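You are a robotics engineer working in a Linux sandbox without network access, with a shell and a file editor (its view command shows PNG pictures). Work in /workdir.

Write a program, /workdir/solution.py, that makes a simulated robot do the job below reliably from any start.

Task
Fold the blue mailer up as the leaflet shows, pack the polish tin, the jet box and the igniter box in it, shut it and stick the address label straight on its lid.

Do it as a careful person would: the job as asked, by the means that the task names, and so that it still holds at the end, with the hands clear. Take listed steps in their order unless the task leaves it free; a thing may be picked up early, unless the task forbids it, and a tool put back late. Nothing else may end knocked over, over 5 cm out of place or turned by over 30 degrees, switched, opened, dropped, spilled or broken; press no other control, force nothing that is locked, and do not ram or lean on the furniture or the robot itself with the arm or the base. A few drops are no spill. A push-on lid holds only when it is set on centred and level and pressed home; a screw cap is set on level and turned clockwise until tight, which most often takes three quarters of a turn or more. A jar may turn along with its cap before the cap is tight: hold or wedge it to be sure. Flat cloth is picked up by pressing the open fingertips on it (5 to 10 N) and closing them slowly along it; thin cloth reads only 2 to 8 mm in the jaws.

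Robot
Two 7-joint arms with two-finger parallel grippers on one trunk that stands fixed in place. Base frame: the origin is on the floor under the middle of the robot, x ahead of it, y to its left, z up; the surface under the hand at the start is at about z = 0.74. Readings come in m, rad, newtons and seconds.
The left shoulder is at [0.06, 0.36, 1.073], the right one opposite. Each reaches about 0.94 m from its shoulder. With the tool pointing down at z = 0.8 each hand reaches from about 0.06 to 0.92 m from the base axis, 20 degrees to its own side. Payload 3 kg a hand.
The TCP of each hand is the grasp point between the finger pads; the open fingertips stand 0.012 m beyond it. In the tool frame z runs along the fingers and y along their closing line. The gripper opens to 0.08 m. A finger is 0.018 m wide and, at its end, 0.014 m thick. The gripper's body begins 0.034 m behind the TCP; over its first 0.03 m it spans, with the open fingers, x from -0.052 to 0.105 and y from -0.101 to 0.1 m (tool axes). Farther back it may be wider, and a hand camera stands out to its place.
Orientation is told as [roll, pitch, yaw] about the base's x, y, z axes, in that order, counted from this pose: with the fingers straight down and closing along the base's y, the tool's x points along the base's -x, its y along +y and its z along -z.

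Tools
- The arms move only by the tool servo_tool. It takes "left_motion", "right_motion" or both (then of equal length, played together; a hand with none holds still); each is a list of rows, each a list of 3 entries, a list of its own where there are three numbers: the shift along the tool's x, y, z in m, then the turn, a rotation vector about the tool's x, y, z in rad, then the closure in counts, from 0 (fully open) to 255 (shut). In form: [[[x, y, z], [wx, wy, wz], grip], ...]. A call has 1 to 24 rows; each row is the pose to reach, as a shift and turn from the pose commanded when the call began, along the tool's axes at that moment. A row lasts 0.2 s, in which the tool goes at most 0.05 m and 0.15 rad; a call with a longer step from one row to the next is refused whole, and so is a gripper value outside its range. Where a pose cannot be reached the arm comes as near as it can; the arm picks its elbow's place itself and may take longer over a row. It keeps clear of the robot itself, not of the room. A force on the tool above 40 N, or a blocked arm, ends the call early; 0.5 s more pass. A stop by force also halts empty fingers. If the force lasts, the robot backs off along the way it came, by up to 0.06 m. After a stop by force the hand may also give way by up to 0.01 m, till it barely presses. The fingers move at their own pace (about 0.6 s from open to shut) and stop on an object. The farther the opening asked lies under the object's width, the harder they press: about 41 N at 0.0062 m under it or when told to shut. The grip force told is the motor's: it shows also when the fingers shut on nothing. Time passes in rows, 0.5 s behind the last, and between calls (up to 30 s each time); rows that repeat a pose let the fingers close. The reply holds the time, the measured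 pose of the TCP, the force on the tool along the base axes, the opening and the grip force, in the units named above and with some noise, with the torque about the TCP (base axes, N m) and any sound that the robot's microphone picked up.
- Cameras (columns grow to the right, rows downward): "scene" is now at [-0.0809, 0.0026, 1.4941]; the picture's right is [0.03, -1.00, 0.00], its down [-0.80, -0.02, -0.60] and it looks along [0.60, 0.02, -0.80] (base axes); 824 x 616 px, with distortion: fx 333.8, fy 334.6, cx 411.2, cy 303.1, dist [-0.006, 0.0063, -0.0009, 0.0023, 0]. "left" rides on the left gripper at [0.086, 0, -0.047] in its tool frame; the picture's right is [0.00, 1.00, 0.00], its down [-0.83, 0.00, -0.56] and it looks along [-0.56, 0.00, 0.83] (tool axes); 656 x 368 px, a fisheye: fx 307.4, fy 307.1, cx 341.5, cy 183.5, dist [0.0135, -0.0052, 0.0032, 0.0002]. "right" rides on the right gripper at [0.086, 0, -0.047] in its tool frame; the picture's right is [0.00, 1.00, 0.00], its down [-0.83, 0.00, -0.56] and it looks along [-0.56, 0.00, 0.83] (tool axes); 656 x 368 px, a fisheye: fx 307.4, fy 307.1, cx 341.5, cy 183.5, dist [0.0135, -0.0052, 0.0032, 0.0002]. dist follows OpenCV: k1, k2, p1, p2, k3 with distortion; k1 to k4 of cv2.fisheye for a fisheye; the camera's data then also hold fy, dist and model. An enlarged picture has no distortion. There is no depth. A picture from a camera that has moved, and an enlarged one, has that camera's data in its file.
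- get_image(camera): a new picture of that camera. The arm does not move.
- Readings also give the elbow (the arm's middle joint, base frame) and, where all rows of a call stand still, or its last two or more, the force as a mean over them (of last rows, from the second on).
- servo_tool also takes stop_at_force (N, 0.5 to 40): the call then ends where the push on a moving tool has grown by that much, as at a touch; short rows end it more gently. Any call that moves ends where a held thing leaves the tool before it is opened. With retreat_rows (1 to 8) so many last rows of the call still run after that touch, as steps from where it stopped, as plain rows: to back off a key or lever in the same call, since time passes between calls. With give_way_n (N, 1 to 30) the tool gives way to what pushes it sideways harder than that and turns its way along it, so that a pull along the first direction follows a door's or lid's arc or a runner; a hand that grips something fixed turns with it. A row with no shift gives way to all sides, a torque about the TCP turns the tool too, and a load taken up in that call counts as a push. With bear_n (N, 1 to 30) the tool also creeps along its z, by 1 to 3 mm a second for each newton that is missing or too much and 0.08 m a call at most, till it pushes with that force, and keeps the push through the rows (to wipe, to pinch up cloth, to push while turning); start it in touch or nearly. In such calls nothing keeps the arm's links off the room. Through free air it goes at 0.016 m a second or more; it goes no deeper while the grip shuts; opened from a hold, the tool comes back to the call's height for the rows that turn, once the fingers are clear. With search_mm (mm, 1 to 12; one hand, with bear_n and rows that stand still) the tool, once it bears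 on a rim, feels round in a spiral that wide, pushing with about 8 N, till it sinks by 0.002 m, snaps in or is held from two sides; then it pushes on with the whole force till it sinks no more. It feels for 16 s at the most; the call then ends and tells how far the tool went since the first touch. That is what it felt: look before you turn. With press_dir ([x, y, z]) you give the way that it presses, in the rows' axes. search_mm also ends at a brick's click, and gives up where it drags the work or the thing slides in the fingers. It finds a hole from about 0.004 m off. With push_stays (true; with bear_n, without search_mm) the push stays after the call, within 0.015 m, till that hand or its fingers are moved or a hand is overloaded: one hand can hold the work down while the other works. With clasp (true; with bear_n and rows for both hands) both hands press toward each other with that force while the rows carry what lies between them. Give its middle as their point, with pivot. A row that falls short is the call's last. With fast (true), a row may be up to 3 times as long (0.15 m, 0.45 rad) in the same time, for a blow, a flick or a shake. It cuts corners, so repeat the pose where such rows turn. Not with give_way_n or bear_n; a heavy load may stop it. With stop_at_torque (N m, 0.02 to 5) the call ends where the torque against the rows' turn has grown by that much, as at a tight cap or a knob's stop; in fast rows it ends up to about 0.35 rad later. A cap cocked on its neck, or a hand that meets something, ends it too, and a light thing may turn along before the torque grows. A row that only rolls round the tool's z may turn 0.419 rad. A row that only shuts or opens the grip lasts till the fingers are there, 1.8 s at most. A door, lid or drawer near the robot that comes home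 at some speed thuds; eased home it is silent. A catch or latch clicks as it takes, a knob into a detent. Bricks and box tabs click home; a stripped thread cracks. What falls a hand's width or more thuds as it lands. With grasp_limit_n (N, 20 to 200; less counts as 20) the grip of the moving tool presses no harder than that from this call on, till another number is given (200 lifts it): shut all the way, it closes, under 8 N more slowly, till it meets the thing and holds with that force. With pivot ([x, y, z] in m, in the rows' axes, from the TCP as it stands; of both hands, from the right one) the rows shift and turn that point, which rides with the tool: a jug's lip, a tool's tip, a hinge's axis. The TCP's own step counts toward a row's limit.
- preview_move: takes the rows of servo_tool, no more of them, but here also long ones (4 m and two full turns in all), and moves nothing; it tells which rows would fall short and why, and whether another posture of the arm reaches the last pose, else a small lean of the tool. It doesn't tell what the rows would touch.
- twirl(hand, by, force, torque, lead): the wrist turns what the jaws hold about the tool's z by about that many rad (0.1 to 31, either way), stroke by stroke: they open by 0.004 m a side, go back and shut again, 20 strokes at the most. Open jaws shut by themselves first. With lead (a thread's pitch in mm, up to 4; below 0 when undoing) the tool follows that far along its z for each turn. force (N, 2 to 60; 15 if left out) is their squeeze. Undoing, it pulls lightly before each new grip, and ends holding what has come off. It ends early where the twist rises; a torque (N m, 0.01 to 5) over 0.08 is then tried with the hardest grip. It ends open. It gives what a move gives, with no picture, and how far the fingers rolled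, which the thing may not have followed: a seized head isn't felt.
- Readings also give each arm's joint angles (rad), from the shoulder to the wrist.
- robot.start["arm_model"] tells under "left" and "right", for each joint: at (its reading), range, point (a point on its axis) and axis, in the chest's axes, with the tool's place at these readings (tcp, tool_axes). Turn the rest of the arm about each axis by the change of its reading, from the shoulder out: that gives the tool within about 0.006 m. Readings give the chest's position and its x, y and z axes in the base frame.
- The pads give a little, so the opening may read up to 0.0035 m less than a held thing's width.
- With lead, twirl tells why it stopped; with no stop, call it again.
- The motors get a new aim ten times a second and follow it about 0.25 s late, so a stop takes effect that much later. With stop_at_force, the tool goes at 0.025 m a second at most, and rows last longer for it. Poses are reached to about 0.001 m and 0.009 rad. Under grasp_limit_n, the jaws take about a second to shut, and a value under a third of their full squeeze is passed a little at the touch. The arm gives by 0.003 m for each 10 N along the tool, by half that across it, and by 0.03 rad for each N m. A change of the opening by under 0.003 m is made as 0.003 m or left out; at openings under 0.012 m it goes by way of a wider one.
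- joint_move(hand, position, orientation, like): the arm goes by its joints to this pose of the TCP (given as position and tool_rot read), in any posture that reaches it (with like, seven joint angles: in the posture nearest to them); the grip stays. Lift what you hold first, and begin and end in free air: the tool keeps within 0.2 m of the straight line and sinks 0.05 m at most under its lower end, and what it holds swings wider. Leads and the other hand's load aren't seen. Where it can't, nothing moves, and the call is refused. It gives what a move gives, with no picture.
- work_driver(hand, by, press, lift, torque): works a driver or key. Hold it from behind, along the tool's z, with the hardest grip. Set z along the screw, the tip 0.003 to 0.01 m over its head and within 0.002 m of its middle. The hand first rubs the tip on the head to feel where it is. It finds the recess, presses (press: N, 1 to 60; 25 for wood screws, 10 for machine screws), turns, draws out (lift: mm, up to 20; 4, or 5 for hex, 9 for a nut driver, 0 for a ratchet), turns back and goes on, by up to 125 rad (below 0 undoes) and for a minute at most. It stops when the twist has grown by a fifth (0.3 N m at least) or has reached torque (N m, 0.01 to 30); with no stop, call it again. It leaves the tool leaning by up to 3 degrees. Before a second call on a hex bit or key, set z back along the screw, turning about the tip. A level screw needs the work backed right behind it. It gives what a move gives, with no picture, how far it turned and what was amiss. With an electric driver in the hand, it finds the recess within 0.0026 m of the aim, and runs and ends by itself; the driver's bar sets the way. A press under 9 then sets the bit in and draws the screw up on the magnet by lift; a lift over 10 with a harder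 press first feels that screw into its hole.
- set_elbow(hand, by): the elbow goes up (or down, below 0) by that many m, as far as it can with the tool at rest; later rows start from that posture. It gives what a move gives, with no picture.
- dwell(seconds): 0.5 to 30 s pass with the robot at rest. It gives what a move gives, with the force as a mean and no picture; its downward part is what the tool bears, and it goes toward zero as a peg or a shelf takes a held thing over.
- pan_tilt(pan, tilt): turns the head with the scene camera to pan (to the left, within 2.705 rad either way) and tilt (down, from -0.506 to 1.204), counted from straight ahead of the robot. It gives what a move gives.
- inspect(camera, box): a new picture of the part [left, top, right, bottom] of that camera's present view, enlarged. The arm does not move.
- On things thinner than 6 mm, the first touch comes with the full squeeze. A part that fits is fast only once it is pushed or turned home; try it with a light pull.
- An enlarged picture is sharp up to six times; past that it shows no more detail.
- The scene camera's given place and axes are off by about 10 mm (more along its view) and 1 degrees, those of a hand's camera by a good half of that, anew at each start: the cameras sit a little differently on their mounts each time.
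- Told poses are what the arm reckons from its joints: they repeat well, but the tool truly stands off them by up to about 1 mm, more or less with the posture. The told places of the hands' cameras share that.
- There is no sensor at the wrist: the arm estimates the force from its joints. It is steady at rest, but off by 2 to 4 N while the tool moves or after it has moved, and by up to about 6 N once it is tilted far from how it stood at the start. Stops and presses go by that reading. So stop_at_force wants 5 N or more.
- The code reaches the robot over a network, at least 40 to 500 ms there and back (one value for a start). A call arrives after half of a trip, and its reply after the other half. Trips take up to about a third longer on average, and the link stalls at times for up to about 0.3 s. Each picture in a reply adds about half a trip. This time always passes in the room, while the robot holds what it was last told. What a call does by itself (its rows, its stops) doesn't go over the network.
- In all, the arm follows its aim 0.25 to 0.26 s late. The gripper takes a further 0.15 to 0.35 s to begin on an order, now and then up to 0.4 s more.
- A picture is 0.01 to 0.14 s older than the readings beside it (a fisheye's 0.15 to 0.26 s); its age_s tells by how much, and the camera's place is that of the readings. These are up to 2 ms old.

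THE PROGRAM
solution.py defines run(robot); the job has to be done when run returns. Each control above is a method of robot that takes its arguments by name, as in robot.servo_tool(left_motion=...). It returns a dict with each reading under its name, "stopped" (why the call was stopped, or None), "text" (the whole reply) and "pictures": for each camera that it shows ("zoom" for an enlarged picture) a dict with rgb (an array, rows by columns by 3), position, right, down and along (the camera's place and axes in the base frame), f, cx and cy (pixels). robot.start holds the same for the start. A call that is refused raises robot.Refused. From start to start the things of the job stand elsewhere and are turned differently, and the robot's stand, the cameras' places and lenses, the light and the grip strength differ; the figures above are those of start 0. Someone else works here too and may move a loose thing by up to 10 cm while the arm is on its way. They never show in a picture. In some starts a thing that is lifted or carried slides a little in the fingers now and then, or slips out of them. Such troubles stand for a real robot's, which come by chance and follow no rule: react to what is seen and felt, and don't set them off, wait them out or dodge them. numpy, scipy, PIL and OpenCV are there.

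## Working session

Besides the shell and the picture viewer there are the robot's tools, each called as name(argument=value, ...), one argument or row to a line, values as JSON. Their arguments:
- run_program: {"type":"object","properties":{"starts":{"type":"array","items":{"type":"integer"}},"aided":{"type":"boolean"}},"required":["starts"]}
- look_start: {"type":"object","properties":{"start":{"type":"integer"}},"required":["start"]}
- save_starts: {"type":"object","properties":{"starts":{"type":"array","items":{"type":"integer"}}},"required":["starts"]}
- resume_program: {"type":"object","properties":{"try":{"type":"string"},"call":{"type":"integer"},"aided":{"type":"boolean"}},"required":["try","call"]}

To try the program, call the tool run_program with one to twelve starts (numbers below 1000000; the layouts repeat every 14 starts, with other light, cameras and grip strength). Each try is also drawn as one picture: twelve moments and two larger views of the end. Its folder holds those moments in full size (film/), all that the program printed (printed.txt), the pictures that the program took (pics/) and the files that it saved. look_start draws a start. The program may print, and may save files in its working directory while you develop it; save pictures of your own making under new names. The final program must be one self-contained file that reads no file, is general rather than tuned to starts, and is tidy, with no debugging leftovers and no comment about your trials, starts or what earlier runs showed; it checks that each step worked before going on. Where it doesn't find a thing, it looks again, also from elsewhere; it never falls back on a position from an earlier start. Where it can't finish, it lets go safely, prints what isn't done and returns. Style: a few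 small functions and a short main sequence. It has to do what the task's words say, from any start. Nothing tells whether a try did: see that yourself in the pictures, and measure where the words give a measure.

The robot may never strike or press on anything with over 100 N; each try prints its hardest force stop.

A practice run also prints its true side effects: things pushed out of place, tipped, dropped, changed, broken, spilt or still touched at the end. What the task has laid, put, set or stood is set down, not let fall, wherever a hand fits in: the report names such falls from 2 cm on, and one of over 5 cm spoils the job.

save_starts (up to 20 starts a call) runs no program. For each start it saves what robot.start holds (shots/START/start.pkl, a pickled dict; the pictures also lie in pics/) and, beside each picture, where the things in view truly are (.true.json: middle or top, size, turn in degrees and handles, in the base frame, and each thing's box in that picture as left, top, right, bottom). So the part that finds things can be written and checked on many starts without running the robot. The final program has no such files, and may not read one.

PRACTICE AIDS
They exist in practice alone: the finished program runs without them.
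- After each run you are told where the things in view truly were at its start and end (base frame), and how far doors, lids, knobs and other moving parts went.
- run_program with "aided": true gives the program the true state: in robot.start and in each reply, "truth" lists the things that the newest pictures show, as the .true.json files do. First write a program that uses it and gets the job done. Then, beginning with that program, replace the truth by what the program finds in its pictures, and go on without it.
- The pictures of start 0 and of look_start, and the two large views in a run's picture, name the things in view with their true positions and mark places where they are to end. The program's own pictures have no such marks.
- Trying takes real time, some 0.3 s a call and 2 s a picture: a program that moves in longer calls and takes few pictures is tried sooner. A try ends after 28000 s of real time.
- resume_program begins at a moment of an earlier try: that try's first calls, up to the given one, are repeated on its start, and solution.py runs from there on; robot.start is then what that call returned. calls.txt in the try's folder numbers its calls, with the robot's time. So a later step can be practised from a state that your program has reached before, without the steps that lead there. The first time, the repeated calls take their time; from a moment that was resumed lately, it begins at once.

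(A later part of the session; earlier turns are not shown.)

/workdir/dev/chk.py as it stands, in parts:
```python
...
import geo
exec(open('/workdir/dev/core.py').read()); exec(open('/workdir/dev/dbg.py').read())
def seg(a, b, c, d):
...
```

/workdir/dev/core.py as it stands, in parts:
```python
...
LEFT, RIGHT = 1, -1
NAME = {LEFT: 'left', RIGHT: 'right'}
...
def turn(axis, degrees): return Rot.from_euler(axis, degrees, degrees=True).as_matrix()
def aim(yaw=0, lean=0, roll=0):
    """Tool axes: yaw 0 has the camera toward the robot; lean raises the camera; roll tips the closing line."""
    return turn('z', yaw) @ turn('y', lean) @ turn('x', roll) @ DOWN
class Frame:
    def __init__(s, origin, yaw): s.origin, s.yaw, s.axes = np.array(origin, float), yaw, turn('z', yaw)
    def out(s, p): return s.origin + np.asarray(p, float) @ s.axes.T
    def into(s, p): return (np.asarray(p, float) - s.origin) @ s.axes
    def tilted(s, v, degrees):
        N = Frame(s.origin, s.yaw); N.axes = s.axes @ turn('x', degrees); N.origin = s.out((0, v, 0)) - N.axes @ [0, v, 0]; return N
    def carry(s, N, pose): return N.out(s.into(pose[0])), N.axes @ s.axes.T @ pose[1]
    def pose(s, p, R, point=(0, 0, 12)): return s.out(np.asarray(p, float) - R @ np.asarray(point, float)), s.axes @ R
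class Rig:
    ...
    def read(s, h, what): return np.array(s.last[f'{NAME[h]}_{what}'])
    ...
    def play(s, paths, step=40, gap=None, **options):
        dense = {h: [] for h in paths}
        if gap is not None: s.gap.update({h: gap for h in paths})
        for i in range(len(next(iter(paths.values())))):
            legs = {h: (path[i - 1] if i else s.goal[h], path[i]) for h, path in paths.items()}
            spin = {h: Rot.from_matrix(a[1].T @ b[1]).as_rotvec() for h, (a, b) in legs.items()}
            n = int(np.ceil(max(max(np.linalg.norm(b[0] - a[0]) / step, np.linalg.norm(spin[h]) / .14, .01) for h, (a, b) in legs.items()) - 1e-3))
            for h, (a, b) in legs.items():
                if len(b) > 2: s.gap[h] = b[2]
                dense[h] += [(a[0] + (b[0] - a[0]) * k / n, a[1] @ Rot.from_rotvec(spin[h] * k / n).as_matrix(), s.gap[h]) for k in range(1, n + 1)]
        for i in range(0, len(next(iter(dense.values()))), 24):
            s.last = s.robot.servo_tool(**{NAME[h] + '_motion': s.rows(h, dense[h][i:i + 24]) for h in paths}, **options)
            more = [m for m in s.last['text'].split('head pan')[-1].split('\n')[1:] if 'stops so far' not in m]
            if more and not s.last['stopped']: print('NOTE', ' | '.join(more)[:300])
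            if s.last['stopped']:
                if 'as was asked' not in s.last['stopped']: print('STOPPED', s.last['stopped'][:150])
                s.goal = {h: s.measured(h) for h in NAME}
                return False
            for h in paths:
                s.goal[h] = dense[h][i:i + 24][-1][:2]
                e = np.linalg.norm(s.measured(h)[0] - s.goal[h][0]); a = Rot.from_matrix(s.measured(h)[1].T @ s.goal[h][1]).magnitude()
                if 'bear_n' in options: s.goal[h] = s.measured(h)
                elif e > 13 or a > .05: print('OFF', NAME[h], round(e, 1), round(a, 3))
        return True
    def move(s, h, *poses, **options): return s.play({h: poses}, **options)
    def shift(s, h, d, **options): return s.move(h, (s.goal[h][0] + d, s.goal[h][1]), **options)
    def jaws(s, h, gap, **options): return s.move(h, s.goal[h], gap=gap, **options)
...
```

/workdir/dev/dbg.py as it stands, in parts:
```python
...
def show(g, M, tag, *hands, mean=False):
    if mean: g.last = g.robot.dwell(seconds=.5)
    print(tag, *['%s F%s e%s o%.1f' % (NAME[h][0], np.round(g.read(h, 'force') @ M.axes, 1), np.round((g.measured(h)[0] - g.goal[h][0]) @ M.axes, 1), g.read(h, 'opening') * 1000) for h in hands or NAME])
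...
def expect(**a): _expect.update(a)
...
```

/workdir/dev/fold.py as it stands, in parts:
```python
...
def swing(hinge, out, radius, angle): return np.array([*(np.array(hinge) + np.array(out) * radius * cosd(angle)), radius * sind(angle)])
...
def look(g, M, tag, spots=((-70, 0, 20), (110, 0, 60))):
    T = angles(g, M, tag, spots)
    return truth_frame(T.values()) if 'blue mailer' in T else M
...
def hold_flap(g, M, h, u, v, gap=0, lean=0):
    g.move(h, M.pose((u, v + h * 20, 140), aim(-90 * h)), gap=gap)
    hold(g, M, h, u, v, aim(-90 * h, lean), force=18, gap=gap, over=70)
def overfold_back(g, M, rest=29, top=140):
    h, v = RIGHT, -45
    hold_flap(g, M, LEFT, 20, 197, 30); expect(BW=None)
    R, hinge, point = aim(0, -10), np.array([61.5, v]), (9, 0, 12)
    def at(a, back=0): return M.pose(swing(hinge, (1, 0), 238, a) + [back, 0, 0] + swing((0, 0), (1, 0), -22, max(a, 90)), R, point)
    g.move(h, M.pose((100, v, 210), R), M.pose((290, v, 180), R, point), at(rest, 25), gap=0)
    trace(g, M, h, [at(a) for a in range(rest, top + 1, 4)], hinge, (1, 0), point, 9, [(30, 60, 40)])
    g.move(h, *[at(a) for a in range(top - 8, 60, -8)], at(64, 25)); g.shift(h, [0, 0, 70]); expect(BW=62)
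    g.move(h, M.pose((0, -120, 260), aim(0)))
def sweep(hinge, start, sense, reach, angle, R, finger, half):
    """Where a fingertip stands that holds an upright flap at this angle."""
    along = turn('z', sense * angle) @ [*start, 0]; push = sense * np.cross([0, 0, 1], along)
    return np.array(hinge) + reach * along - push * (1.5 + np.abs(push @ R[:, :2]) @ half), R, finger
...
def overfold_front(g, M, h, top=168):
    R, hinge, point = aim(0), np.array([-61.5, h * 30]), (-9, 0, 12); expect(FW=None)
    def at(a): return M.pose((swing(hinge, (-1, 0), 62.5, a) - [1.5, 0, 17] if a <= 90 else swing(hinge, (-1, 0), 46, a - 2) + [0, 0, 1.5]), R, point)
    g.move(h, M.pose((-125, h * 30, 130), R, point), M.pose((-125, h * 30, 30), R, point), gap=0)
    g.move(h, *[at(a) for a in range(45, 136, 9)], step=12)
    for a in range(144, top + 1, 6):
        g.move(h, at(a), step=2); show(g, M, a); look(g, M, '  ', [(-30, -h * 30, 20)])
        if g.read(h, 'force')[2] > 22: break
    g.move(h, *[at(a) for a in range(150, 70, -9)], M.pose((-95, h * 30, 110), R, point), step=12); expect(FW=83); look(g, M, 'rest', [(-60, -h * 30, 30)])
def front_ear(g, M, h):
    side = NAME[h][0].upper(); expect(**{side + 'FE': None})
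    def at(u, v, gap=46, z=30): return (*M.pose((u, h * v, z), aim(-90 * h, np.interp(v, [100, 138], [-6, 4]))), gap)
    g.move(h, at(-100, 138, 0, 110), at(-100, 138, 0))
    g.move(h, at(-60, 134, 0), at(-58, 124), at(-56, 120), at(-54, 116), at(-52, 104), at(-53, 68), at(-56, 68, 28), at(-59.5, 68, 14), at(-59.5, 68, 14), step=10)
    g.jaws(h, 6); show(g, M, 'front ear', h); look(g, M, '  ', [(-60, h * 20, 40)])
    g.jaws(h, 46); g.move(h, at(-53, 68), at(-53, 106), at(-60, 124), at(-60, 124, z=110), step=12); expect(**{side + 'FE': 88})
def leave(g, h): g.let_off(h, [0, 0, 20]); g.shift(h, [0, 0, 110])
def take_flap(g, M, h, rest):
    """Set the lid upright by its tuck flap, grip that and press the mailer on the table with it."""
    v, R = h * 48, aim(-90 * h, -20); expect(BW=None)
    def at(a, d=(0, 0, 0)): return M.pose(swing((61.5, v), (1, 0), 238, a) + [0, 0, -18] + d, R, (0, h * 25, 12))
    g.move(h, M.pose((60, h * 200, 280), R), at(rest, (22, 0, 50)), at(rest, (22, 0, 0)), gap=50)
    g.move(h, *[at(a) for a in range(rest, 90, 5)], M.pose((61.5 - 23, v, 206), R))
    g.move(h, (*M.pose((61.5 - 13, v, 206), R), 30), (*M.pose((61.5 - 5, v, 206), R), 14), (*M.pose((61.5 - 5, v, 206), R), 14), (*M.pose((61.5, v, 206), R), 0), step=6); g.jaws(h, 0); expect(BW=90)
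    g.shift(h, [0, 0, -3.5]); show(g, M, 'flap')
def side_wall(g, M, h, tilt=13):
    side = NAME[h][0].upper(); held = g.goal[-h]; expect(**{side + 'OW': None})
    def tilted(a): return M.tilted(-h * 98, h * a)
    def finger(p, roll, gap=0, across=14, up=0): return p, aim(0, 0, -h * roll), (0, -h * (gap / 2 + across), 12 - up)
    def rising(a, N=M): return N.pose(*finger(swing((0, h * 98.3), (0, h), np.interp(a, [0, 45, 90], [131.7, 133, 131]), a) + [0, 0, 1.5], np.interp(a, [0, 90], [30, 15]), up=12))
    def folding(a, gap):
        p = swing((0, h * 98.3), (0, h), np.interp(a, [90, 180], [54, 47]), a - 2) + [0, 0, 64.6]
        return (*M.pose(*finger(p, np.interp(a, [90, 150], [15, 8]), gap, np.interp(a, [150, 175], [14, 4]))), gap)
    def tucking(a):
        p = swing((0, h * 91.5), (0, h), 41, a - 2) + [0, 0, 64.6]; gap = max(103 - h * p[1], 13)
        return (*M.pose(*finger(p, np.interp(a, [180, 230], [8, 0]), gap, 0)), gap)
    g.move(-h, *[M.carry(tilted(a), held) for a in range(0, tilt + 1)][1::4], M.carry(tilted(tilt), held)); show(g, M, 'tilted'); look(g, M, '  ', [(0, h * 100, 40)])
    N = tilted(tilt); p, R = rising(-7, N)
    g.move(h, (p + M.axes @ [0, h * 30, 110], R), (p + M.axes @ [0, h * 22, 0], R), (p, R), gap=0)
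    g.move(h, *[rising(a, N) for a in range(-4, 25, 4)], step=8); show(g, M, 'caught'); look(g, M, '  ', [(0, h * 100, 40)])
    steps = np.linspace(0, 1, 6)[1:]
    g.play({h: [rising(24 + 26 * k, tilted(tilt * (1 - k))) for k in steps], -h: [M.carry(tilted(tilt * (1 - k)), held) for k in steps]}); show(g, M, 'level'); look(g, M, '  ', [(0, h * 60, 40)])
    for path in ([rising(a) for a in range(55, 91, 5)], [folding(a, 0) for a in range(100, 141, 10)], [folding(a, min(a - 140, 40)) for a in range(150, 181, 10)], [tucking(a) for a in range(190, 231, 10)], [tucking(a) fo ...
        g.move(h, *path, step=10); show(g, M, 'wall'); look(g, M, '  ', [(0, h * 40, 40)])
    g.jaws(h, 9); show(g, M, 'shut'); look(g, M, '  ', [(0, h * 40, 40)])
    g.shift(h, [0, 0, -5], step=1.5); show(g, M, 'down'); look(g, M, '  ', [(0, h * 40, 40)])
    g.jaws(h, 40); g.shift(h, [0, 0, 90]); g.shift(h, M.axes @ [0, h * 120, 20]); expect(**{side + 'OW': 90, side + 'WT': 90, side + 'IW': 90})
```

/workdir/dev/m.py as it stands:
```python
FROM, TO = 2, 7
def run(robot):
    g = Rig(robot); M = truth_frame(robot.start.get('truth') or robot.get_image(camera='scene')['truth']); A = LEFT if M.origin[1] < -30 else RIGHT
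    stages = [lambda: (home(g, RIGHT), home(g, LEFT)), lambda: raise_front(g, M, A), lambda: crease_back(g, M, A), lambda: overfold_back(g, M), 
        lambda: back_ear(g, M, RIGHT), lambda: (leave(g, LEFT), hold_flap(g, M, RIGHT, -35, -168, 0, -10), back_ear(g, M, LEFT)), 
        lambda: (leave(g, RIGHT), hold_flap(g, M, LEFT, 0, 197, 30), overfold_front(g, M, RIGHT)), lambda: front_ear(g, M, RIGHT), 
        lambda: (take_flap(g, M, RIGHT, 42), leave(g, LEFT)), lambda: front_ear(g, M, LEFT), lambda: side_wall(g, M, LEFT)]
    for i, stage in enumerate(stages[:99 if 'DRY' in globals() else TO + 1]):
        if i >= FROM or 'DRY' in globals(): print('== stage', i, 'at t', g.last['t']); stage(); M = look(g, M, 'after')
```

resume_program(
  try="050_start0",
  call=13,
  aided=true,
)

```text
start 0: the program ran to its end; ended at 152 s after 88 calls; force stops 1, the hardest at 40 N; side effects: kit box left inner is still touched; picture: runs/055_start0/film.png
truly, at the start (base frame, m): blue mailer middle [0.424, 0.026, 0.741], turned -85.0 degrees; polish tin middle [0.383, 0.353, 0.757], turned -48.0 degrees; blue mailer inside top [0.428, 0.027, 0.743], turned -85.0 degrees; jet box middle [0.42, 0.427, 0.757], turned 4.0 degrees; igniter box middle [0.484, 0.385, 0.757], turned -91.0 degrees; address label middle [0.516, -0.352, 0.815], turned -70.0 degrees; spares board middle [0.492, 0.386, 0.744], turned -87.0 degrees; blue mailer back wall middle [0.517, 0.034, 0.741], turned to -0.0 degrees (shut 90.0, open 0.0); blue mailer right back ear middle [0.526, -0.088, 0.741], turned to 0.0 degrees (shut 90.0, open 0.0); blue mailer right outer wall middle [0.435, -0.103, 0.741], turned to 0.0 degrees (shut 90.0, open 0.0); blue mailer right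 wall top middle [0.438, -0.138, 0.741], turned to 0.0 degrees (shut 90.0, open 0.0); blue mailer right lid wing middle [0.618, -0.069, 0.741], turned to 0.0 degrees (shut 90.0, open 0.0); blue mailer lid middle [0.608, 0.041, 0.741], turned to -0.0 degrees (shut 90.0, open 0.0); blue mailer right inner wall middle [0.44, -0.172, 0.741], turned to 0.0 degrees (shut 90.0, open 0.0); blue mailer front wall middle [0.332, 0.019, 0.741], turned to 0.0 degrees (shut 90.0, open 0.0); blue mailer right front ear middle [0.343, -0.103, 0.741], turned to -0.0 degrees (shut 90.0, open 0.0)
truly, at the end (base frame, m): blue mailer middle [0.442, 0.101, 0.742], turned -114.0 degrees; polish tin middle [0.382, 0.365, 0.757], turned -48.0 degrees; blue mailer inside top [0.446, 0.1, 0.743], turned -114.0 degrees; jet box middle [0.419, 0.44, 0.757], turned 4.0 degrees; igniter box middle [0.483, 0.398, 0.757], turned -92.0 degrees; address label middle [0.516, -0.352, 0.815], turned -70.0 degrees; blue mailer left inner wall middle [0.523, 0.284, 0.741], turned to 0.3 degrees (shut 90.0, open 0.0); blue mailer left wall top middle [0.509, 0.252, 0.741], turned to -0.3 degrees (shut 90.0, open 0.0); blue mailer left outer wall middle [0.495, 0.22, 0.741], turned to -0.0 degrees (shut 90.0, open 0.0); blue mailer left front ear middle [0.418, 0.246, 0.765], turned to 0.5 degrees (shut 90.0, open 0.0); spares board middle [0.491, 0.399, 0.744], turned -88.0 degrees; blue mailer left back ear middle [0.541, 0.162, 0.782], turned to 89.1 degrees (shut 90.0, open 0.0); blue mailer left lid wing middle [0.629, 0.14, 0.823], turned to 0.6 degrees (shut 90.0, open 0.0); blue mailer front wall middle [0.367, 0.134, 0.765], turned to 49.2 degrees (shut 90.0, open 0.0); blue mailer back wall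 middle [0.521, 0.067, 0.762], turned to 41.3 degrees (shut 90.0, open 0.0); blue mailer right front ear middle [0.319, 0.022, 0.764], turned to -0.0 degrees (shut 90.0, open 0.0)
truly, parts that move: blue mailer back wall turns from 90 (shut) to 0 (open) degrees: -0 at the start, -0 to 55.5 on the way, 41.3 at the end; blue mailer right back ear turns from 90 (shut) to 0 (open) degrees: 0 at the start, 0 to 51.3 on the way, 22.7 at the end; blue mailer right outer wall turns from 90 (shut) to 0 (open) degrees: 0 at the start, -0.1 to 0.3 on the way, 0 at the end; blue mailer right wall top turns from 90 (shut) to 0 (open) degrees: 0 at the start, -0.4 to 0.2 on the way, -0.4 at the end; blue mailer right lid wing turns from 90 (shut) to 0 (open) degrees: 0 at the start, -0.3 to 0 on the way, -0.3 at the end; blue mailer lid turns from 90 (shut) to 0 (open) degrees: -0 at the start, -1.4 to 9 on the way, -0.9 at the end; blue mailer right inner wall turns from 90 (shut) to 0 (open) degrees: 0 at the start, 0 to 0.6 on the way, 0.6 at the end; blue mailer front wall turns from 90 (shut) to 0 (open) degrees: 0 at the start, 0 to 89.3 on the way, 49.2 at the end
TOPPED stopped in row 3 (left hand): the force on the tool passed its limit at 40 N (the readings are from after the stop); the commanded pose is now the mea
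  at 24 r 234.8 N 0.5 P -0.6 Fv -0.5 (lid at 30.5) [-4.  0.  2.] y-1 t0 LBE=0.8 LFE=0.6 LIW=0.6 LWT=-0.6
  at 97 r 215.8 N 1.1 P 2.5 Fv -0.6 (lid at 85.1) [-39.  10.   1.] y-6 t0 LBE=0.8 LFE=0.6 LLW=0.7 lid=9.0 TF=2.8
  at 133 r 215.2 N -0.5 P 1.9 Fv 0.3 (lid at 122.3) [-40.  10.   1.] y-6 t0 LBE=0.8 LFE=0.6 LLW=0.7 lid=8.6 TF=1.7
  at 137 r 215.3 N 0.4 P 2.6 Fv -0.9 (lid at 126.7) [-40.  10.   2.] y-6 t0 FW=50.0 LBE=0.8 LFE=0.6 LLW=0.7 lid=7.9 TF=1.5
after [-48.  12.   2.] y-9 t0 BW=55.3 LBE=0.8 LFE=0.6 LLW=0.7 TF=1.4
== stage 4 at t 80.5
   [ 7. 66.  2.] y-13 t0 BW=48.6 LBE=0.8 lid=-1.4 RBE=51.2
after [-10.  70.   1.] y-21 t0 BW=54.2 FW=49.2 LBE=0.7 LLW=0.7 RBE=22.7
== stage 5 at t 93.7
hold r F[ 0.7 -1.6 17.9] e[0. 0. 0.] o0.0
   [ 0. -1.  2.] y0 t0 BW=39.2 LBE=171.2 LLW=0.7 lid=-0.9 RBE=22.7 RIW=0.6
after [0. 0. 2.] y0 t0 LBE=89.1 RBE=22.7 RIW=0.6
== stage 6 at t 115.1
hold l F[-4.6 -1.7 16.2] e[0. 0. 0.] o30.3
OFF right 103.4 0.238
OFF right 115.7 0.24
OFF right 121.0 0.24
144 l F[-5.2 -1.8 18.6] e[0.1 0.  0. ] o30.3 r F[-1.7  0.   0.8] e[-39.3  -9.6 114.1] o0.0
   (left lid wing at 41.1) [ 0. -1.  2.] y0 t0 FW=49.2 LBE=89.1 LLW=0.7
OFF right 125.6 0.24
150 l F[-5.2 -1.9 18.5] e[0.1 0.  0. ] o30.3 r F[-1.7 -0.   0.7] e[-42.   -9.6 117.9] o0.0
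   (left lid wing at 41.1) [ 0. -1.  2.] y0 t0 FW=49.2 LBE=89.1 LLW=0.7
OFF right 130.3 0.24
156 l F[-5.2 -1.8 18.5] e[0.1 0.  0. ] o30.3 r F[-1.6 -0.1  0.7] e[-44.4  -9.6 122.1] o0.0
   (left lid wing at 41.1) [ 0. -1.  2.] y0 t0 FW=49.2 LBE=89.1 LLW=0.7
OFF right 135.1 0.24
162 l F[-5.3 -1.9 18.6] e[0.1 0.  0. ] o30.3 r F[-1.6 -0.1  0.8] e[-46.3  -9.6 126.6] o0.0
   (left lid wing at 41.1) [ 0. -1.  2.] y0 t0 FW=49.2 LBE=89.1 LLW=0.7
OFF right 139.9 0.24
168 l F[-5.1 -1.7 18.5] e[0.1 0.  0. ] o30.3 r F[-1.7 -0.1  0.7] e[-47.7  -9.6 131.2] o0.0
   (left lid wing at 41.1) [ 0. -1.  2.] y0 t0 FW=49.2 LBE=89.1 LLW=0.7
OFF right 140.5 0.24
rest [ 0. -1.  2.] y0 t0 BW=41.2 FW=49.2 LBE=89.1 LLW=0.7
after [ 0. -1.  2.] y0 t0 BW=41.2 FW=49.2 LBE=89.1 LLW=0.7
== stage 7 at t 138.8
OFF right 130.9 0.24
OFF right 135.9 0.235
OFF right 136.1 0.235
front ear r F[ 1.1 -0.3  1.6] e[-37.5 -16.7 129.8] o5.9
   (left lid wing at 41.1) [0. 0. 2.] y0 t0 FW=49.2 LBE=89.1 LLW=0.6
OFF right 136.1 0.235
OFF right 132.5 0.239
after [0. 0. 2.] y0 t0 BW=41.3 FW=49.2 LBE=89.1 LLW=0.6
```

```bash
cd /workdir; head -8 runs/055_start0/printed.txt | cut -c1-330; sed -n 27,42p runs/055_start0/calls.txt
```

```text
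== stage 2 at t 24.3
pinched l F[ 1.  -1.4 20.8] e[0. 0. 0.] o79.8 r F[ 0.8  3.  -0.2] e[-0.4  0.5  0.1] o2.9
hold l F[-7.1  2.4 16.9] e[0. 0. 0.] o0.0
after [69. -7.  2.] y1 t0 FW=51.1 LBE=0.8 LFE=0.6
== stage 3 at t 54.1
hold l F[-5.8  3.4 18.2] e[0. 0. 0.] o30.2
STOPPED stopped in row 3 (left hand): the force on the tool passed its limit at 40 N (the readings are from after the stop); the commanded pose is now the mea
  at 24 r 234.8 N 0.5 P -0.6 Fv -0.5 (lid at 30.5) [-4.  0.  2.] y-1 t0 LBE=0.8 LFE=0.6 LIW=0.6 LWT=-0.6
27 52.0 s servo_tool
28 54.1 s servo_tool
29 54.4 s get_image
30 54.5 s inspect
31 54.6 s inspect
32 57.6 s servo_tool
33 59.0 s servo_tool
34 60.1 s servo_tool
35 62.3 s servo_tool
36 67.2 s servo_tool
37 68.2 s servo_tool
38 68.3 s inspect
39 71.3 s servo_tool
40 71.3 s inspect
41 73.8 s servo_tool
42 73.8 s inspect
```

```bash
cd /workdir; python3 - <<'E'
s=open('dev/core.py').read()
s=s.replace("elif e > 13 or a > .05: print('OFF', NAME[h], round(e, 1), round(a, 3))","elif e > 13 or a > .07: print('OFF', NAME[h], round(e, 1), round(a, 3)); raise SystemExit")
s=s.replace("if 'as was asked' not in s.last['stopped']: print('STOPPED', s.last['stopped'][:150])","if 'as was asked' not in s.last['stopped']: print('STOPPED', s.last['stopped'][:90]); raise SystemExit")
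s=s.replace("raise SystemExit","raise Halt").replace("class Frame:","class Halt(Exception): pass\nclass Frame:")
open('dev/core.py','w').write(s)
s=open('dev/fold.py').read()
a=s.index('def overfold_back'); b=s.index('def sweep')
s=s[:a]+'''def push_lid(g, M, h, rest, top):
    """Swing the lid up by the tip of its tuck flap, which ends between the open jaws."""
    v = h * 48; expect(BW=None)
    def at(a, d=(0, 0, 0)):
        depth = np.interp(a, [rest, rest + 25, 90], [26, 12, 22]); R = turn('y', np.interp(a, [50, 85], [10, 0])) @ aim(-90 * h, np.interp(a, [50, 85], [0, -15]))
        return M.pose(swing((61.5, v), (1, 0), 238, a) + swing((0, 0), (1, 0), -depth, max(a, 90)) + d, R, (0, h * 30, 12))
    g.move(h, M.pose((100, h * 130, 270), aim(-90 * h)), at(rest, (22, 0, 60)), at(rest, (22, 0, 0)), at(rest, (6, 0, -4)), gap=60)
    g.move(h, *[at(a) for a in [*range(rest, rest + 16, 2), *range(rest + 16, top, 5), top]]); show(g, M, 'lid')
    return at
def overfold_back(g, M, rest=30, top=140):
    hold_flap(g, M, LEFT, 20, 197, 30); at = push_lid(g, M, RIGHT, rest, top); look(g, M, '  ', [(30, 60, 40)])
    g.move(RIGHT, *[at(a) for a in range(top - 8, 60, -8)], at(64, (22, 0, 0)), at(64, (22, 0, 50))); expect(BW=62)
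    g.move(RIGHT, M.pose((60, -220, 260), aim(70)))
'''+s[b:]
a=s.index('def take_flap'); b=s.index('def side_wall')
s=s[:a]+'''def take_flap(g, M, h, rest):
    """Set the lid upright by its tuck flap, grip that and press the mailer on the table with it."""
    push_lid(g, M, h, rest, 86); R = aim(-90 * h, -25)
    at = lambda gap: (*M.pose((61.5 - max(gap / 2 - 4, 0), h * 48, 207), R), gap)
    g.move(h, at(60), at(40), at(24), at(12), at(12), at(0), step=6); g.jaws(h, 0); expect(BW=90)
    g.shift(h, [0, 0, -3.5]); show(g, M, 'flap')
'''+s[b:]
open('dev/fold.py','w').write(s)
s=open('dev/m.py').read()
s=s.replace("print('== stage', i, 'at t', g.last['t']); stage(); M = look(g, M, 'after')","""
            print('== stage', i, 'at t', g.last['t'])
            try: stage()
            except Halt: look(g, M, 'halted'); return
            M = look(g, M, 'after')""")
open('dev/m.py','w').write(s)
E
sed -i 's/^FROM, TO = .*/FROM, TO = 3, 9/' dev/m.py; ./mk dev/fold.py dev/m.py; python3 dev/dry.py 0 1 4 8 12 13 | grep -v 'raise_front'
```

```text
<lambda>:256>overfold_back:191>push_lid:187 r UNREACH -21 j4 in 12,0
<lambda>:256>overfold_back:191>push_lid:187 r joint 0.14 j4 in 0
<lambda>:256>overfold_back:191>push_lid:188 r UNREACH -561 j2 in 0,12
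<lambda>:256>overfold_back:191>push_lid:188 arms -10 l7/l7 in 12,0
<lambda>:256>overfold_back:192 r UNREACH -554 j2 in 0,12
<lambda>:256>overfold_back:193 r UNREACH -526 j2 in 12,0
<lambda>:257>back_ear:204 r UNREACH -519 j2 in 12,0
<lambda>:257>back_ear:204 r body/RLW 0  in 0,1,4,8,12,13
<lambda>:257>back_ear:205 r UNREACH -538 j2 in 0,12
<lambda>:257>back_ear:205 r block/lid -4  in 0,1,4,8,12,13
<lambda>:257>back_ear:205 r shank-/BW 3  in 0,1,4,8,12,13
<lambda>:257>back_ear:206 r UNREACH -523 j2 in 0,12
<lambda>:257>back_ear:207 r UNREACH -518 j2 in 0,12
<lambda>:257>hold_flap:179 r UNREACH -524 j2 in 0,12
<lambda>:257>hold_flap:180>hold:120 r UNREACH -514 j2 in 0,12
<lambda>:257>hold_flap:180>hold:121 r UNREACH -495 j2 in 0,12
<lambda>:258>leave:224 r UNREACH -510 j2 in 12,0
<lambda>:258>overfold_front:211 r UNREACH -538 j2 in 0,12
<lambda>:258>overfold_front:212 r UNREACH -535 j2 in 0,12
<lambda>:258>overfold_front:214 r UNREACH -509 j2 in 0,12
<lambda>:258>overfold_front:216 r UNREACH -513 j2 in 0,12
<lambda>:258>front_ear:220 r UNREACH -541 j2 in 0,12
<lambda>:258>front_ear:221 r UNREACH -529 j2 in 0,12
<lambda>:258>front_ear:223 r UNREACH -521 j2 in 0,12
<lambda>:259>take_flap:227>push_lid:187 r UNREACH -523 j2 in 0,12
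<lambda>:259>take_flap:227>push_lid:187 r joint 0.03 j4 in 0
<lambda>:259>take_flap:227>push_lid:188 r UNREACH -503 j2 in 0
<lambda>:259>take_flap:229 r UNREACH -510 j2 in 0
<lambda>:259>take_flap:230 r UNREACH -492 j2 in 0
<lambda>:259>side_wall:242 r UNREACH -501 j2 in 0
<lambda>:259>side_wall:247 r UNREACH -494 j2 in 0
<lambda>:256>overfold_back:191>push_lid:188 r joint 0.02 j4 in 12,8,1
<lambda>:256>overfold_back:192 r joint 0.15 j4 in 8,1
<lambda>:257>back_ear:205 arms 6 w/w in 1,13
<lambda>:257>back_ear:206 arms 15 w/w in 1,13
<lambda>:258>overfold_front:211 r joint 0.15 j4 in 8,1
<lambda>:258>front_ear:220 r joint 0.14 j4 in 8,1
<lambda>:258>overfold_front:211 arms 15 w/hand in 4,13
<lambda>:258>overfold_front:216 arms 4 w/hand in 4,13
<lambda>:258>front_ear:220 arms 16 w/hand in 4
<lambda>:259>front_ear:220 l joint 0.21 j4 in 12,4
<lambda>:256>crease_back:164 r joint 0.23 j4 in 8
<lambda>:258>overfold_front:216 r joint 0.25 j4 in 8
<lambda>:258>front_ear:221 r joint 0.23 j4 in 8
<lambda>:256>overfold_back:192 arms 7 l6/w in 12
calls, rows (98, 705)
```

```bash
cd /workdir; python3 - <<'E'
s=open('dev/fold.py').read()
s=s.replace("R = turn('y', np.interp(a, [50, 85], [10, 0])) @ aim(-90 * h, np.interp(a, [50, 85], [0, -15]))","R = turn('y', np.interp(a, [95, 140], [2, 15])) @ aim(-90 * h, np.interp(a, [95, 140], [-18, 0]))")
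s=s.replace("R, (0, h * 30, 12))","R, (0, h * 40, 12))").replace("at(rest, (6, 0, -4)), gap=60)","at(rest, (6, 0, -4)), gap=80)").replace("g.move(h, at(60), at(40)","g.move(h, at(80), at(60), at(40)")
open('dev/fold.py','w').write(s)
E
./mk dev/fold.py dev/m.py; python3 dev/dry.py 0 1 4 8 12 13 | grep -v 'raise_front' | grep 'lid:\|UNRE\|back:19\|take'
```

```text
(no output)
```

resume_program(
  try="055_start0",
  call=28,
  aided=true,
)

```text
start 0: the program ran to its end; ended at 159 s after 68 calls; force stops 0; side effects: kit box left inner is still touched; picture: runs/056_start0/film.png
truly, at the start (base frame, m): blue mailer middle [0.424, 0.026, 0.741], turned -85.0 degrees; polish tin middle [0.383, 0.353, 0.757], turned -48.0 degrees; blue mailer inside top [0.428, 0.027, 0.743], turned -85.0 degrees; jet box middle [0.42, 0.427, 0.757], turned 4.0 degrees; igniter box middle [0.484, 0.385, 0.757], turned -91.0 degrees; address label middle [0.516, -0.352, 0.815], turned -70.0 degrees; spares board middle [0.492, 0.386, 0.744], turned -87.0 degrees; blue mailer back wall middle [0.517, 0.034, 0.741], turned to -0.0 degrees (shut 90.0, open 0.0); blue mailer right back ear middle [0.526, -0.088, 0.741], turned to 0.0 degrees (shut 90.0, open 0.0); blue mailer right outer wall middle [0.435, -0.103, 0.741], turned to 0.0 degrees (shut 90.0, open 0.0); blue mailer right wall top middle [0.438, -0.138, 0.741], turned to 0.0 degrees (shut 90.0, open 0.0); blue mailer right lid wing middle [0.618, -0.069, 0.741], turned to 0.0 degrees (shut 90.0, open 0.0); blue mailer lid middle [0.608, 0.041, 0.741], turned to -0.0 degrees (shut 90.0, open 0.0); blue mailer right inner wall middle [0.44, -0.172, 0.741], turned to 0.0 degrees (shut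 90.0, open 0.0); blue mailer front wall middle [0.332, 0.019, 0.741], turned to 0.0 degrees (shut 90.0, open 0.0); blue mailer right front ear middle [0.343, -0.103, 0.741], turned to -0.0 degrees (shut 90.0, open 0.0)
truly, at the end (base frame, m): blue mailer middle [0.545, 0.039, 0.742], turned -71.0 degrees; polish tin middle [0.383, 0.353, 0.757], turned -48.0 degrees; blue mailer inside top [0.548, 0.04, 0.743], turned -71.0 degrees; jet box middle [0.42, 0.427, 0.757], turned 4.0 degrees; igniter box middle [0.484, 0.385, 0.757], turned -91.0 degrees; address label middle [0.516, -0.352, 0.815], turned -70.0 degrees; blue mailer left inner wall middle [0.479, 0.227, 0.741], turned to 0.5 degrees (shut 90.0, open 0.0); blue mailer left wall top middle [0.491, 0.195, 0.741], turned to -0.4 degrees (shut 90.0, open 0.0); blue mailer left outer wall middle [0.502, 0.162, 0.742], turned to -0.0 degrees (shut 90.0, open 0.0); blue mailer tuck flap middle [0.736, 0.105, 0.898], turned to 1.3 degrees (shut 90.0, open 0.0); blue mailer left front ear middle [0.427, 0.128, 0.764], turned to 0.5 degrees (shut 90.0, open 0.0); blue mailer left back ear middle [0.571, 0.149, 0.782], turned to 89.4 degrees (shut 90.0, open 0.0); blue mailer right lid wing middle [0.717, -0.018, 0.834], turned to 0.0 degrees (shut 90.0, open 0.0); blue mailer lid middle [0.68, 0.086, 0.833], turned to -0.4 degrees (shut 90.0, open 0.0); spares board middle [0.492, 0.386, 0.744], turned -87.0 degrees; blue mailer left lid wing middle [0.645, 0.191, 0.834], turned to 0.6 degrees (shut 90.0, open 0.0)
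truly, parts that move: blue mailer back wall turns from 90 (shut) to 0 (open) degrees: -0 at the start, -0 to 62.1 on the way, 47.1 at the end; blue mailer right back ear turns from 90 (shut) to 0 (open) degrees: 0 at the start, -0.3 to 171.6 on the way, 91.7 at the end; blue mailer right outer wall turns from 90 (shut) to 0 (open) degrees: 0 at the start, -0.1 to 0.6 on the way, 0.1 at the end; blue mailer right wall top turns from 90 (shut) to 0 (open) degrees: 0 at the start, -1 to 0 on the way, -0.8 at the end; blue mailer right lid wing turns from 90 (shut) to 0 (open) degrees: 0 at the start, 0 to 0 on the way, 0 at the end; blue mailer lid turns from 90 (shut) to 0 (open) degrees: -0 at the start, -0.4 to 8.6 on the way, -0.4 at the end; blue mailer right inner wall turns from 90 (shut) to 0 (open) degrees: 0 at the start, 0 to 1.1 on the way, 0.7 at the end; blue mailer front wall turns from 90 (shut) to 0 (open) degrees: 0 at the start, 0 to 110.1 on the way, 46.6 at the end
== stage 3 at t 54.1
hold l F[-4.3  3.5 17.7] e[0. 0. 0.] o29.6
lid l F[-3.6  2.8 17.5] e[ 0.1 -0.1  0. ] o29.6 r F[2.5 0.4 1.5] e[-0.4 -0.4  0.9] o80.0
   (lid at 138.4) [0. 0. 2.] y0 t0 FW=51.0 LFE=0.6 LLW=0.7 lid=8.6 TF=2.1
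after [0. 0. 2.] y0 t0 BW=62.1 FW=51.0 LFE=0.6 LLW=0.7
== stage 4 at t 77.8
   [ 1. -0.  2.] y0 t0 BW=40.4 LFE=0.6 RBE=171.6
after [ 1. -0.  2.] y0 t0 RBE=92.0
== stage 5 at t 91.4
hold r F[-4.3 -1.1 17.9] e[0. 0. 0.] o0.0
   [0. 0. 2.] y0 t0 BW=41.0 LBE=171.5 LLW=0.7 RBE=92.0 RIW=1.1 RWT=-1.0
after [0. 0. 2.] y0 t0 LBE=89.7 RBE=92.0 RIW=1.1 RWT=-1.0
== stage 6 at t 114.8
hold l F[-6.7  2.2 19.3] e[0. 0. 0.] o30.6
144 l F[-0.6 -0.6 18. ] e[ 2.9 -1.1 -0.2] o30.2 r F[-4.4 -0.4  2.1] e[-1.1 -0.2  0.8] o0.0
   [25.  1.  1.] y7 t0 BW=46.3 FW=106.0 LBE=89.5 RBE=91.8
150 l F[ 0.2 -0.8 17.9] e[ 3.1 -1.1 -0.2] o30.2 r F[-5.6 -0.   4.9] e[-0.4 -0.7  1.2] o0.0
   [28.  2.  1.] y7 t0 BW=46.5 FW=108.9 LBE=89.5 RBE=91.8
156 l F[ 0.9 -0.7 17.1] e[ 3.4 -1.2 -0.2] o30.2 r F[-5.5 -1.   3.6] e[ 0.  -0.5  1.4] o0.0
   [31.  3.  1.] y8 t0 BW=46.8 FW=110.1 LBE=89.5 RBE=91.8
162 l F[ 1.4 -0.5 17.3] e[ 3.5 -1.3  0. ] o30.0 r F[-4.2 -1.3  6.1] e[-0.4  0.3  2.3] o0.0
   [35.  3.  1.] y9 t0 BW=47.0 FW=107.8 LBE=89.4 RBE=91.7
168 l F[ 1.7 -0.3 17.4] e[ 3.5 -1.1  0. ] o30.0 r F[-6.1 -1.8 10.3] e[-0.3  0.5  4. ] o0.0
   [38.  4.  1.] y10 t0 BW=47.1 FW=102.9 LBE=89.4 RBE=91.7
rest [39.  4.  2.] y10 t0 BW=47.1 FW=61.9 LBE=89.4 LLW=0.6 LOW=-0.9
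after [39.  4.  2.] y10 t0 BW=47.1 FW=61.9 LBE=89.4 LLW=0.6 LOW=-0.9
== stage 7 at t 142.4
front ear r F[ 1.8 -0.1  0.5] e[ 1.  -0.   0.5] o6.0
   [11.  4.  2.] y3 t0 FW=40.6 LBE=89.4 RBE=91.7 RFE=-1.5 RWT=-0.8
after [10.  3.  2.] y3 t0 FW=46.6 LBE=89.4 RFE=-1.6 RIW=0.7 RWT=-0.8
== stage 8 at t 156.0
OFF right 77.7 0.057
halted (lid at 48.3) [0. 0. 2.] y0 t0 LBE=89.4 LLW=0.6 TF=1.3
```

```bash
cd /workdir; python3 - <<'E'
s=open('dev/fold.py').read()
s=s.replace("force=18, gap=gap, over=70)","force=23, gap=gap, over=70)").replace("hold_flap(g, M, LEFT, 20, 197, 30)","hold_flap(g, M, LEFT, 5, 197, 80)")
s=s.replace("R, hinge, point = aim(0), np.array([-61.5, h * 30]), (-9, 0, 12); expect(FW=None)","R, hinge, point = aim(0, 6), np.array([-61.5, h * 25]), (-9, 0, 12); expect(FW=None)")
s=s.replace("- [1.5, 0, 17] if a <= 90 else swing(hinge, (-1, 0), 46, a - 2)","- [1.5, 0, 7] if a <= 90 else swing(hinge, (-1, 0), np.interp(a, [90, 160], [55, 47]), a - 2)")
s=s.replace("g.move(h, M.pose((-125, h * 30, 130), R, point), M.pose((-125, h * 30, 30), R, point), gap=0)","g.move(h, M.pose((-90, h * 60, 130), R, point), M.pose((-117, h * 25, 70), R, point), M.pose((-117, h * 25, 34), R, point), gap=0)").replace("range(45, 136, 9)], step=12)","range(54, 136, 6)], step=12)").replace("(-95, h * 30, 110)","(-85, h * 40, 110)")
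open('dev/fold.py','w').write(s)
s=open('dev/m.py').read().replace("LEFT, 0, 197, 30","LEFT, 5, 197, 80").replace("RIGHT, -35, -168, 0, -10","RIGHT, -25, -168, 30, -10").replace("3, 9","6, 9")
open('dev/m.py','w').write(s)
E
./mk dev/fold.py dev/m.py; python3 dev/dry.py 0 1 4 8 12 13 | grep -v 'raise_front'; awk '$2>113 && $2<116' runs/056_start0/calls.txt
```

```text
<lambda>:257>back_ear:204 r body/RLW 0  in 0,1,4,8,12,13
<lambda>:257>back_ear:205 r block/lid -4  in 0,1,4,8,12,13
<lambda>:257>back_ear:205 r shank-/BW 3  in 0,1,4,8,12,13
<lambda>:257>back_ear:205 arms 7 w/w in 1,0,13
<lambda>:257>back_ear:206 arms 14 w/w in 13,0,1
<lambda>:258>front_ear:220 r joint 0.14 j4 in 8,1
<lambda>:258>overfold_front:211 arms 21 w/hand in 4
<lambda>:258>overfold_front:216 arms 9 w/hand in 4,12
<lambda>:258>front_ear:220 arms 19 w/hand in 4,12
<lambda>:259>front_ear:220 l joint 0.21 j4 in 12,4
<lambda>:256>crease_back:164 r joint 0.23 j4 in 8
<lambda>:258>front_ear:221 r joint 0.22 j4 in 8
calls, rows (98, 712)
61 114.8 s servo_tool
62 114.9 s inspect
63 115.0 s inspect
```

resume_program(
  try="056_start0",
  call=61,
  aided=true,
)

```text
start 0: the program ran to its end; ended at 148 s after 25 calls; force stops 1, the hardest at 40 N; side effects: kit box left inner is still touched; kit box right front ear is still touched; picture: runs/057_start0/film.png
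truly, at the start (base frame, m): blue mailer middle [0.424, 0.026, 0.741], turned -85.0 degrees; polish tin middle [0.383, 0.353, 0.757], turned -48.0 degrees; blue mailer inside top [0.428, 0.027, 0.743], turned -85.0 degrees; jet box middle [0.42, 0.427, 0.757], turned 4.0 degrees; igniter box middle [0.484, 0.385, 0.757], turned -91.0 degrees; address label middle [0.516, -0.352, 0.815], turned -70.0 degrees; spares board middle [0.492, 0.386, 0.744], turned -87.0 degrees; blue mailer back wall middle [0.517, 0.034, 0.741], turned to -0.0 degrees (shut 90.0, open 0.0); blue mailer right back ear middle [0.526, -0.088, 0.741], turned to 0.0 degrees (shut 90.0, open 0.0); blue mailer right outer wall middle [0.435, -0.103, 0.741], turned to 0.0 degrees (shut 90.0, open 0.0); blue mailer right wall top middle [0.438, -0.138, 0.741], turned to 0.0 degrees (shut 90.0, open 0.0); blue mailer right lid wing middle [0.618, -0.069, 0.741], turned to 0.0 degrees (shut 90.0, open 0.0); blue mailer lid middle [0.608, 0.041, 0.741], turned to -0.0 degrees (shut 90.0, open 0.0); blue mailer right inner wall middle [0.44, -0.172, 0.741], turned to 0.0 degrees (shut 90.0, open 0.0); blue mailer front wall middle [0.332, 0.019, 0.741], turned to 0.0 degrees (shut 90.0, open 0.0); blue mailer right front ear middle [0.343, -0.103, 0.741], turned to -0.0 degrees (shut 90.0, open 0.0)
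truly, at the end (base frame, m): blue mailer middle [0.521, 0.03, 0.742], turned -78.0 degrees; polish tin middle [0.383, 0.353, 0.757], turned -48.0 degrees; blue mailer inside top [0.525, 0.031, 0.743], turned -78.0 degrees; jet box middle [0.42, 0.427, 0.757], turned 4.0 degrees; igniter box middle [0.484, 0.385, 0.757], turned -91.0 degrees; address label middle [0.516, -0.352, 0.815], turned -70.0 degrees; blue mailer left inner wall middle [0.478, 0.224, 0.741], turned to 0.1 degrees (shut 90.0, open 0.0); blue mailer left wall top middle [0.486, 0.191, 0.741], turned to -0.1 degrees (shut 90.0, open 0.0); blue mailer right front ear middle [0.498, -0.1, 0.77], turned to 6.2 degrees (shut 90.0, open 0.0); blue mailer left outer wall middle [0.493, 0.157, 0.742], turned to 0.0 degrees (shut 90.0, open 0.0); blue mailer left front ear middle [0.438, 0.137, 0.772], turned to -9.5 degrees (shut 90.0, open 0.0); blue mailer right outer wall middle [0.549, -0.097, 0.742], turned to 0.0 degrees (shut 90.0, open 0.0); blue mailer right wall top middle [0.557, -0.131, 0.742], turned to 1.1 degrees (shut 90.0, open 0.0); blue mailer left back ear middle [0.562, 0.136, 0.782], turned to 89.5 degrees (shut 90.0, open 0.0); blue mailer front wall middle [0.469, 0.018, 0.772], turned to 105.1 degrees (shut 90.0, open 0.0); blue mailer right inner wall middle [0.564, -0.165, 0.743], turned to 1.3 degrees (shut 90.0, open 0.0)
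truly, parts that move: blue mailer back wall turns from 90 (shut) to 0 (open) degrees: -0 at the start, -0 to 62.1 on the way, 45.1 at the end; blue mailer right back ear turns from 90 (shut) to 0 (open) degrees: 0 at the start, -0.3 to 171.6 on the way, 91.8 at the end; blue mailer right outer wall turns from 90 (shut) to 0 (open) degrees: 0 at the start, -0.1 to 0.3 on the way, 0 at the end; blue mailer right wall top turns from 90 (shut) to 0 (open) degrees: 0 at the start, -1 to 1.1 on the way, 1.1 at the end; blue mailer right lid wing turns from 90 (shut) to 0 (open) degrees: 0 at the start, 0 to 0 on the way, 0 at the end; blue mailer lid turns from 90 (shut) to 0 (open) degrees: -0 at the start, -0.1 to 8.6 on the way, -0 at the end; blue mailer right inner wall turns from 90 (shut) to 0 (open) degrees: 0 at the start, 0 to 1.3 on the way, 1.3 at the end; blue mailer front wall turns from 90 (shut) to 0 (open) degrees: 0 at the start, 0 to 148.5 on the way, 105.1 at the end
== stage 6 at t 114.8
hold l F[-5.8  2.9 22.4] e[0. 0. 0.] o80.0
144 l F[-6.3  2.8 24.1] e[ 0.5 -0.3  0. ] o80.0 r F[-6.2  0.1  8. ] e[-1.6  0.9  2.8] o0.0
   [ 2. -0.  1.] y1 t0 BW=44.9 FW=138.5 LBE=89.7 LFE=-3.8 RBE=91.9 RFE=-3.8 RWT=-1.0
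150 l F[-5.4  2.6 23.6] e[ 0.7 -0.4  0.2] o80.0 r F[-8.4 -0.1 12.3] e[-2.2  0.9  4.3] o0.0
   [ 3. -0.  1.] y1 t0 BW=45.1 FW=141.7 LBE=89.6 LFE=-9.5 RBE=91.9 RFE=-9.5 RWT=-0.9
156 l F[-4.7  2.3 22.8] e[ 0.7 -0.4  0.2] o80.0 r F[-9.4 -1.2 19.9] e[-2.1  0.9  6.7] o0.0
   [ 3. -0.  1.] y1 t0 BW=45.1 FW=145.3 LBE=89.6 LFE=-17.5 RBE=91.9 RFE=-17.5 RWT=-0.9
162 l F[-4.7  2.5 23.3] e[ 0.7 -0.4  0.2] o80.0 r F[-10.9  -2.5  24.7] e[-1.8  1.   9.3] o0.0
   [ 3. -0.  1.] y1 t0 BW=45.1 FW=148.5 LBE=89.6 LFE=-25.8 RBE=91.9 RFE=-25.8 RWT=-0.9
rest (left lid wing at 44.8) [ 3. -0.  2.] y1 t0 FW=83.2 LBE=89.6 LFE=-9.5 LIW=0.6 LLW=0.7 RBE=91.9 RFE=-9.5
after (left lid wing at 44.8) [ 3. -0.  2.] y1 t0 FW=83.2 LBE=89.6 LFE=-9.5 LIW=0.6 LLW=0.6 RBE=91.9 RFE=-9.5
== stage 7 at t 141.6
STOPPED stopped in row 8 (left hand): the force on the tool passed its limit at 40 N (the readings
halted [20.  3.  1.] y5 t0 FW=105.1 LBE=89.5 LFE=-9.5 RBE=91.8 RFE=6.2 RIW=1.3 RWT=1.1
```

```bash
cd /workdir; python3 - <<'E'
s=open('dev/fold.py').read()
a=s.index('def front_ear'); b=s.index('def leave')
s=s[:a]+'''def front_ear(g, M, h):
    side = NAME[h][0].upper(); expect(**{side + 'FE': None})
    def at(a, d=(0, 0, 0)):
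        R = aim(0, np.interp(a, [50, 110], [-6, 4]), -h * np.interp(a, [60, 150], [0, 6]))
        p, R, f = sweep((np.interp(a, [90, 150], [-63, -68]), h * 95, 22), (0, h), -h, np.interp(a, [0, 90, 150], [52, 42, 38]), a, R, (0, 0, 12), (9, 14))
        return M.pose(p + d, R, f)
    g.move(h, at(-20, (20, 0, 110)), at(-20, (0, 0, 55)), at(-20), gap=0)
    g.move(h, *[at(a) for a in range(-20, 50, 10)], step=12); show(g, M, 'front ear', h); look(g, M, '  ', [(-60, h * 20, 40)])
    g.move(h, *[at(a) for a in range(50, 176, 12)], at(176), step=12); show(g, M, 'front ear', h); look(g, M, '  ', [(-60, h * 20, 40)])
    g.move(h, at(150, (0, 0, 3)), at(125, (0, 0, 8)), at(125, (0, 0, 60)), step=15); expect(**{side + 'FE': 88})
    nudge = lambda u, z: M.pose((u, h * 50, z), aim(0), (-9, 0, 12)); expect(FW=None)
    g.move(h, nudge(-94, 80), nudge(-94, 42), nudge(-65, 45), nudge(-80, 48), nudge(-75, 100), step=15); expect(FW=83)
'''+s[b:]
s=s.replace("""    for a in range(144, top + 1, 6):
        g.move(h, at(a), step=2); show(g, M, a); look(g, M, '  ', [(-30, -h * 30, 20)])
        if g.read(h, 'force')[2] > 22: break
""","""    g.move(h, at(144), at(152), at(160), step=3); show(g, M, 'over'); look(g, M, '  ', [(-30, -h * 30, 20)])
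""")
open('dev/fold.py','w').write(s)
E
./mk dev/fold.py dev/m.py; python3 dev/dry.py 0 1 4 8 12 13 | grep -v 'raise_front\|back_ear'
```

```text
<lambda>:261>front_ear:222 r body/FW 2  in 0,1,4,8,12,13
<lambda>:261>front_ear:223 r body/FW 2  in 0,1,4,8,12,13
<lambda>:262>front_ear:221 l joint 0.15 j4 in 12,4,0,13
<lambda>:262>front_ear:222 l body/FW 2  in 0,1,4,8,12,13
<lambda>:262>front_ear:223 l body/FW 2  in 0,1,4,8,12,13
<lambda>:261>front_ear:221 r joint 0.09 j4 in 8,1
<lambda>:261>front_ear:222 r joint 0.2 j4 in 8,1
<lambda>:261>overfold_front:211 arms 21 w/hand in 4
<lambda>:261>overfold_front:214 arms 9 w/hand in 4,12
<lambda>:259>crease_back:164 r joint 0.23 j4 in 8
<lambda>:261>front_ear:226 r joint 0.22 j4 in 8
calls, rows (94, 728)
```

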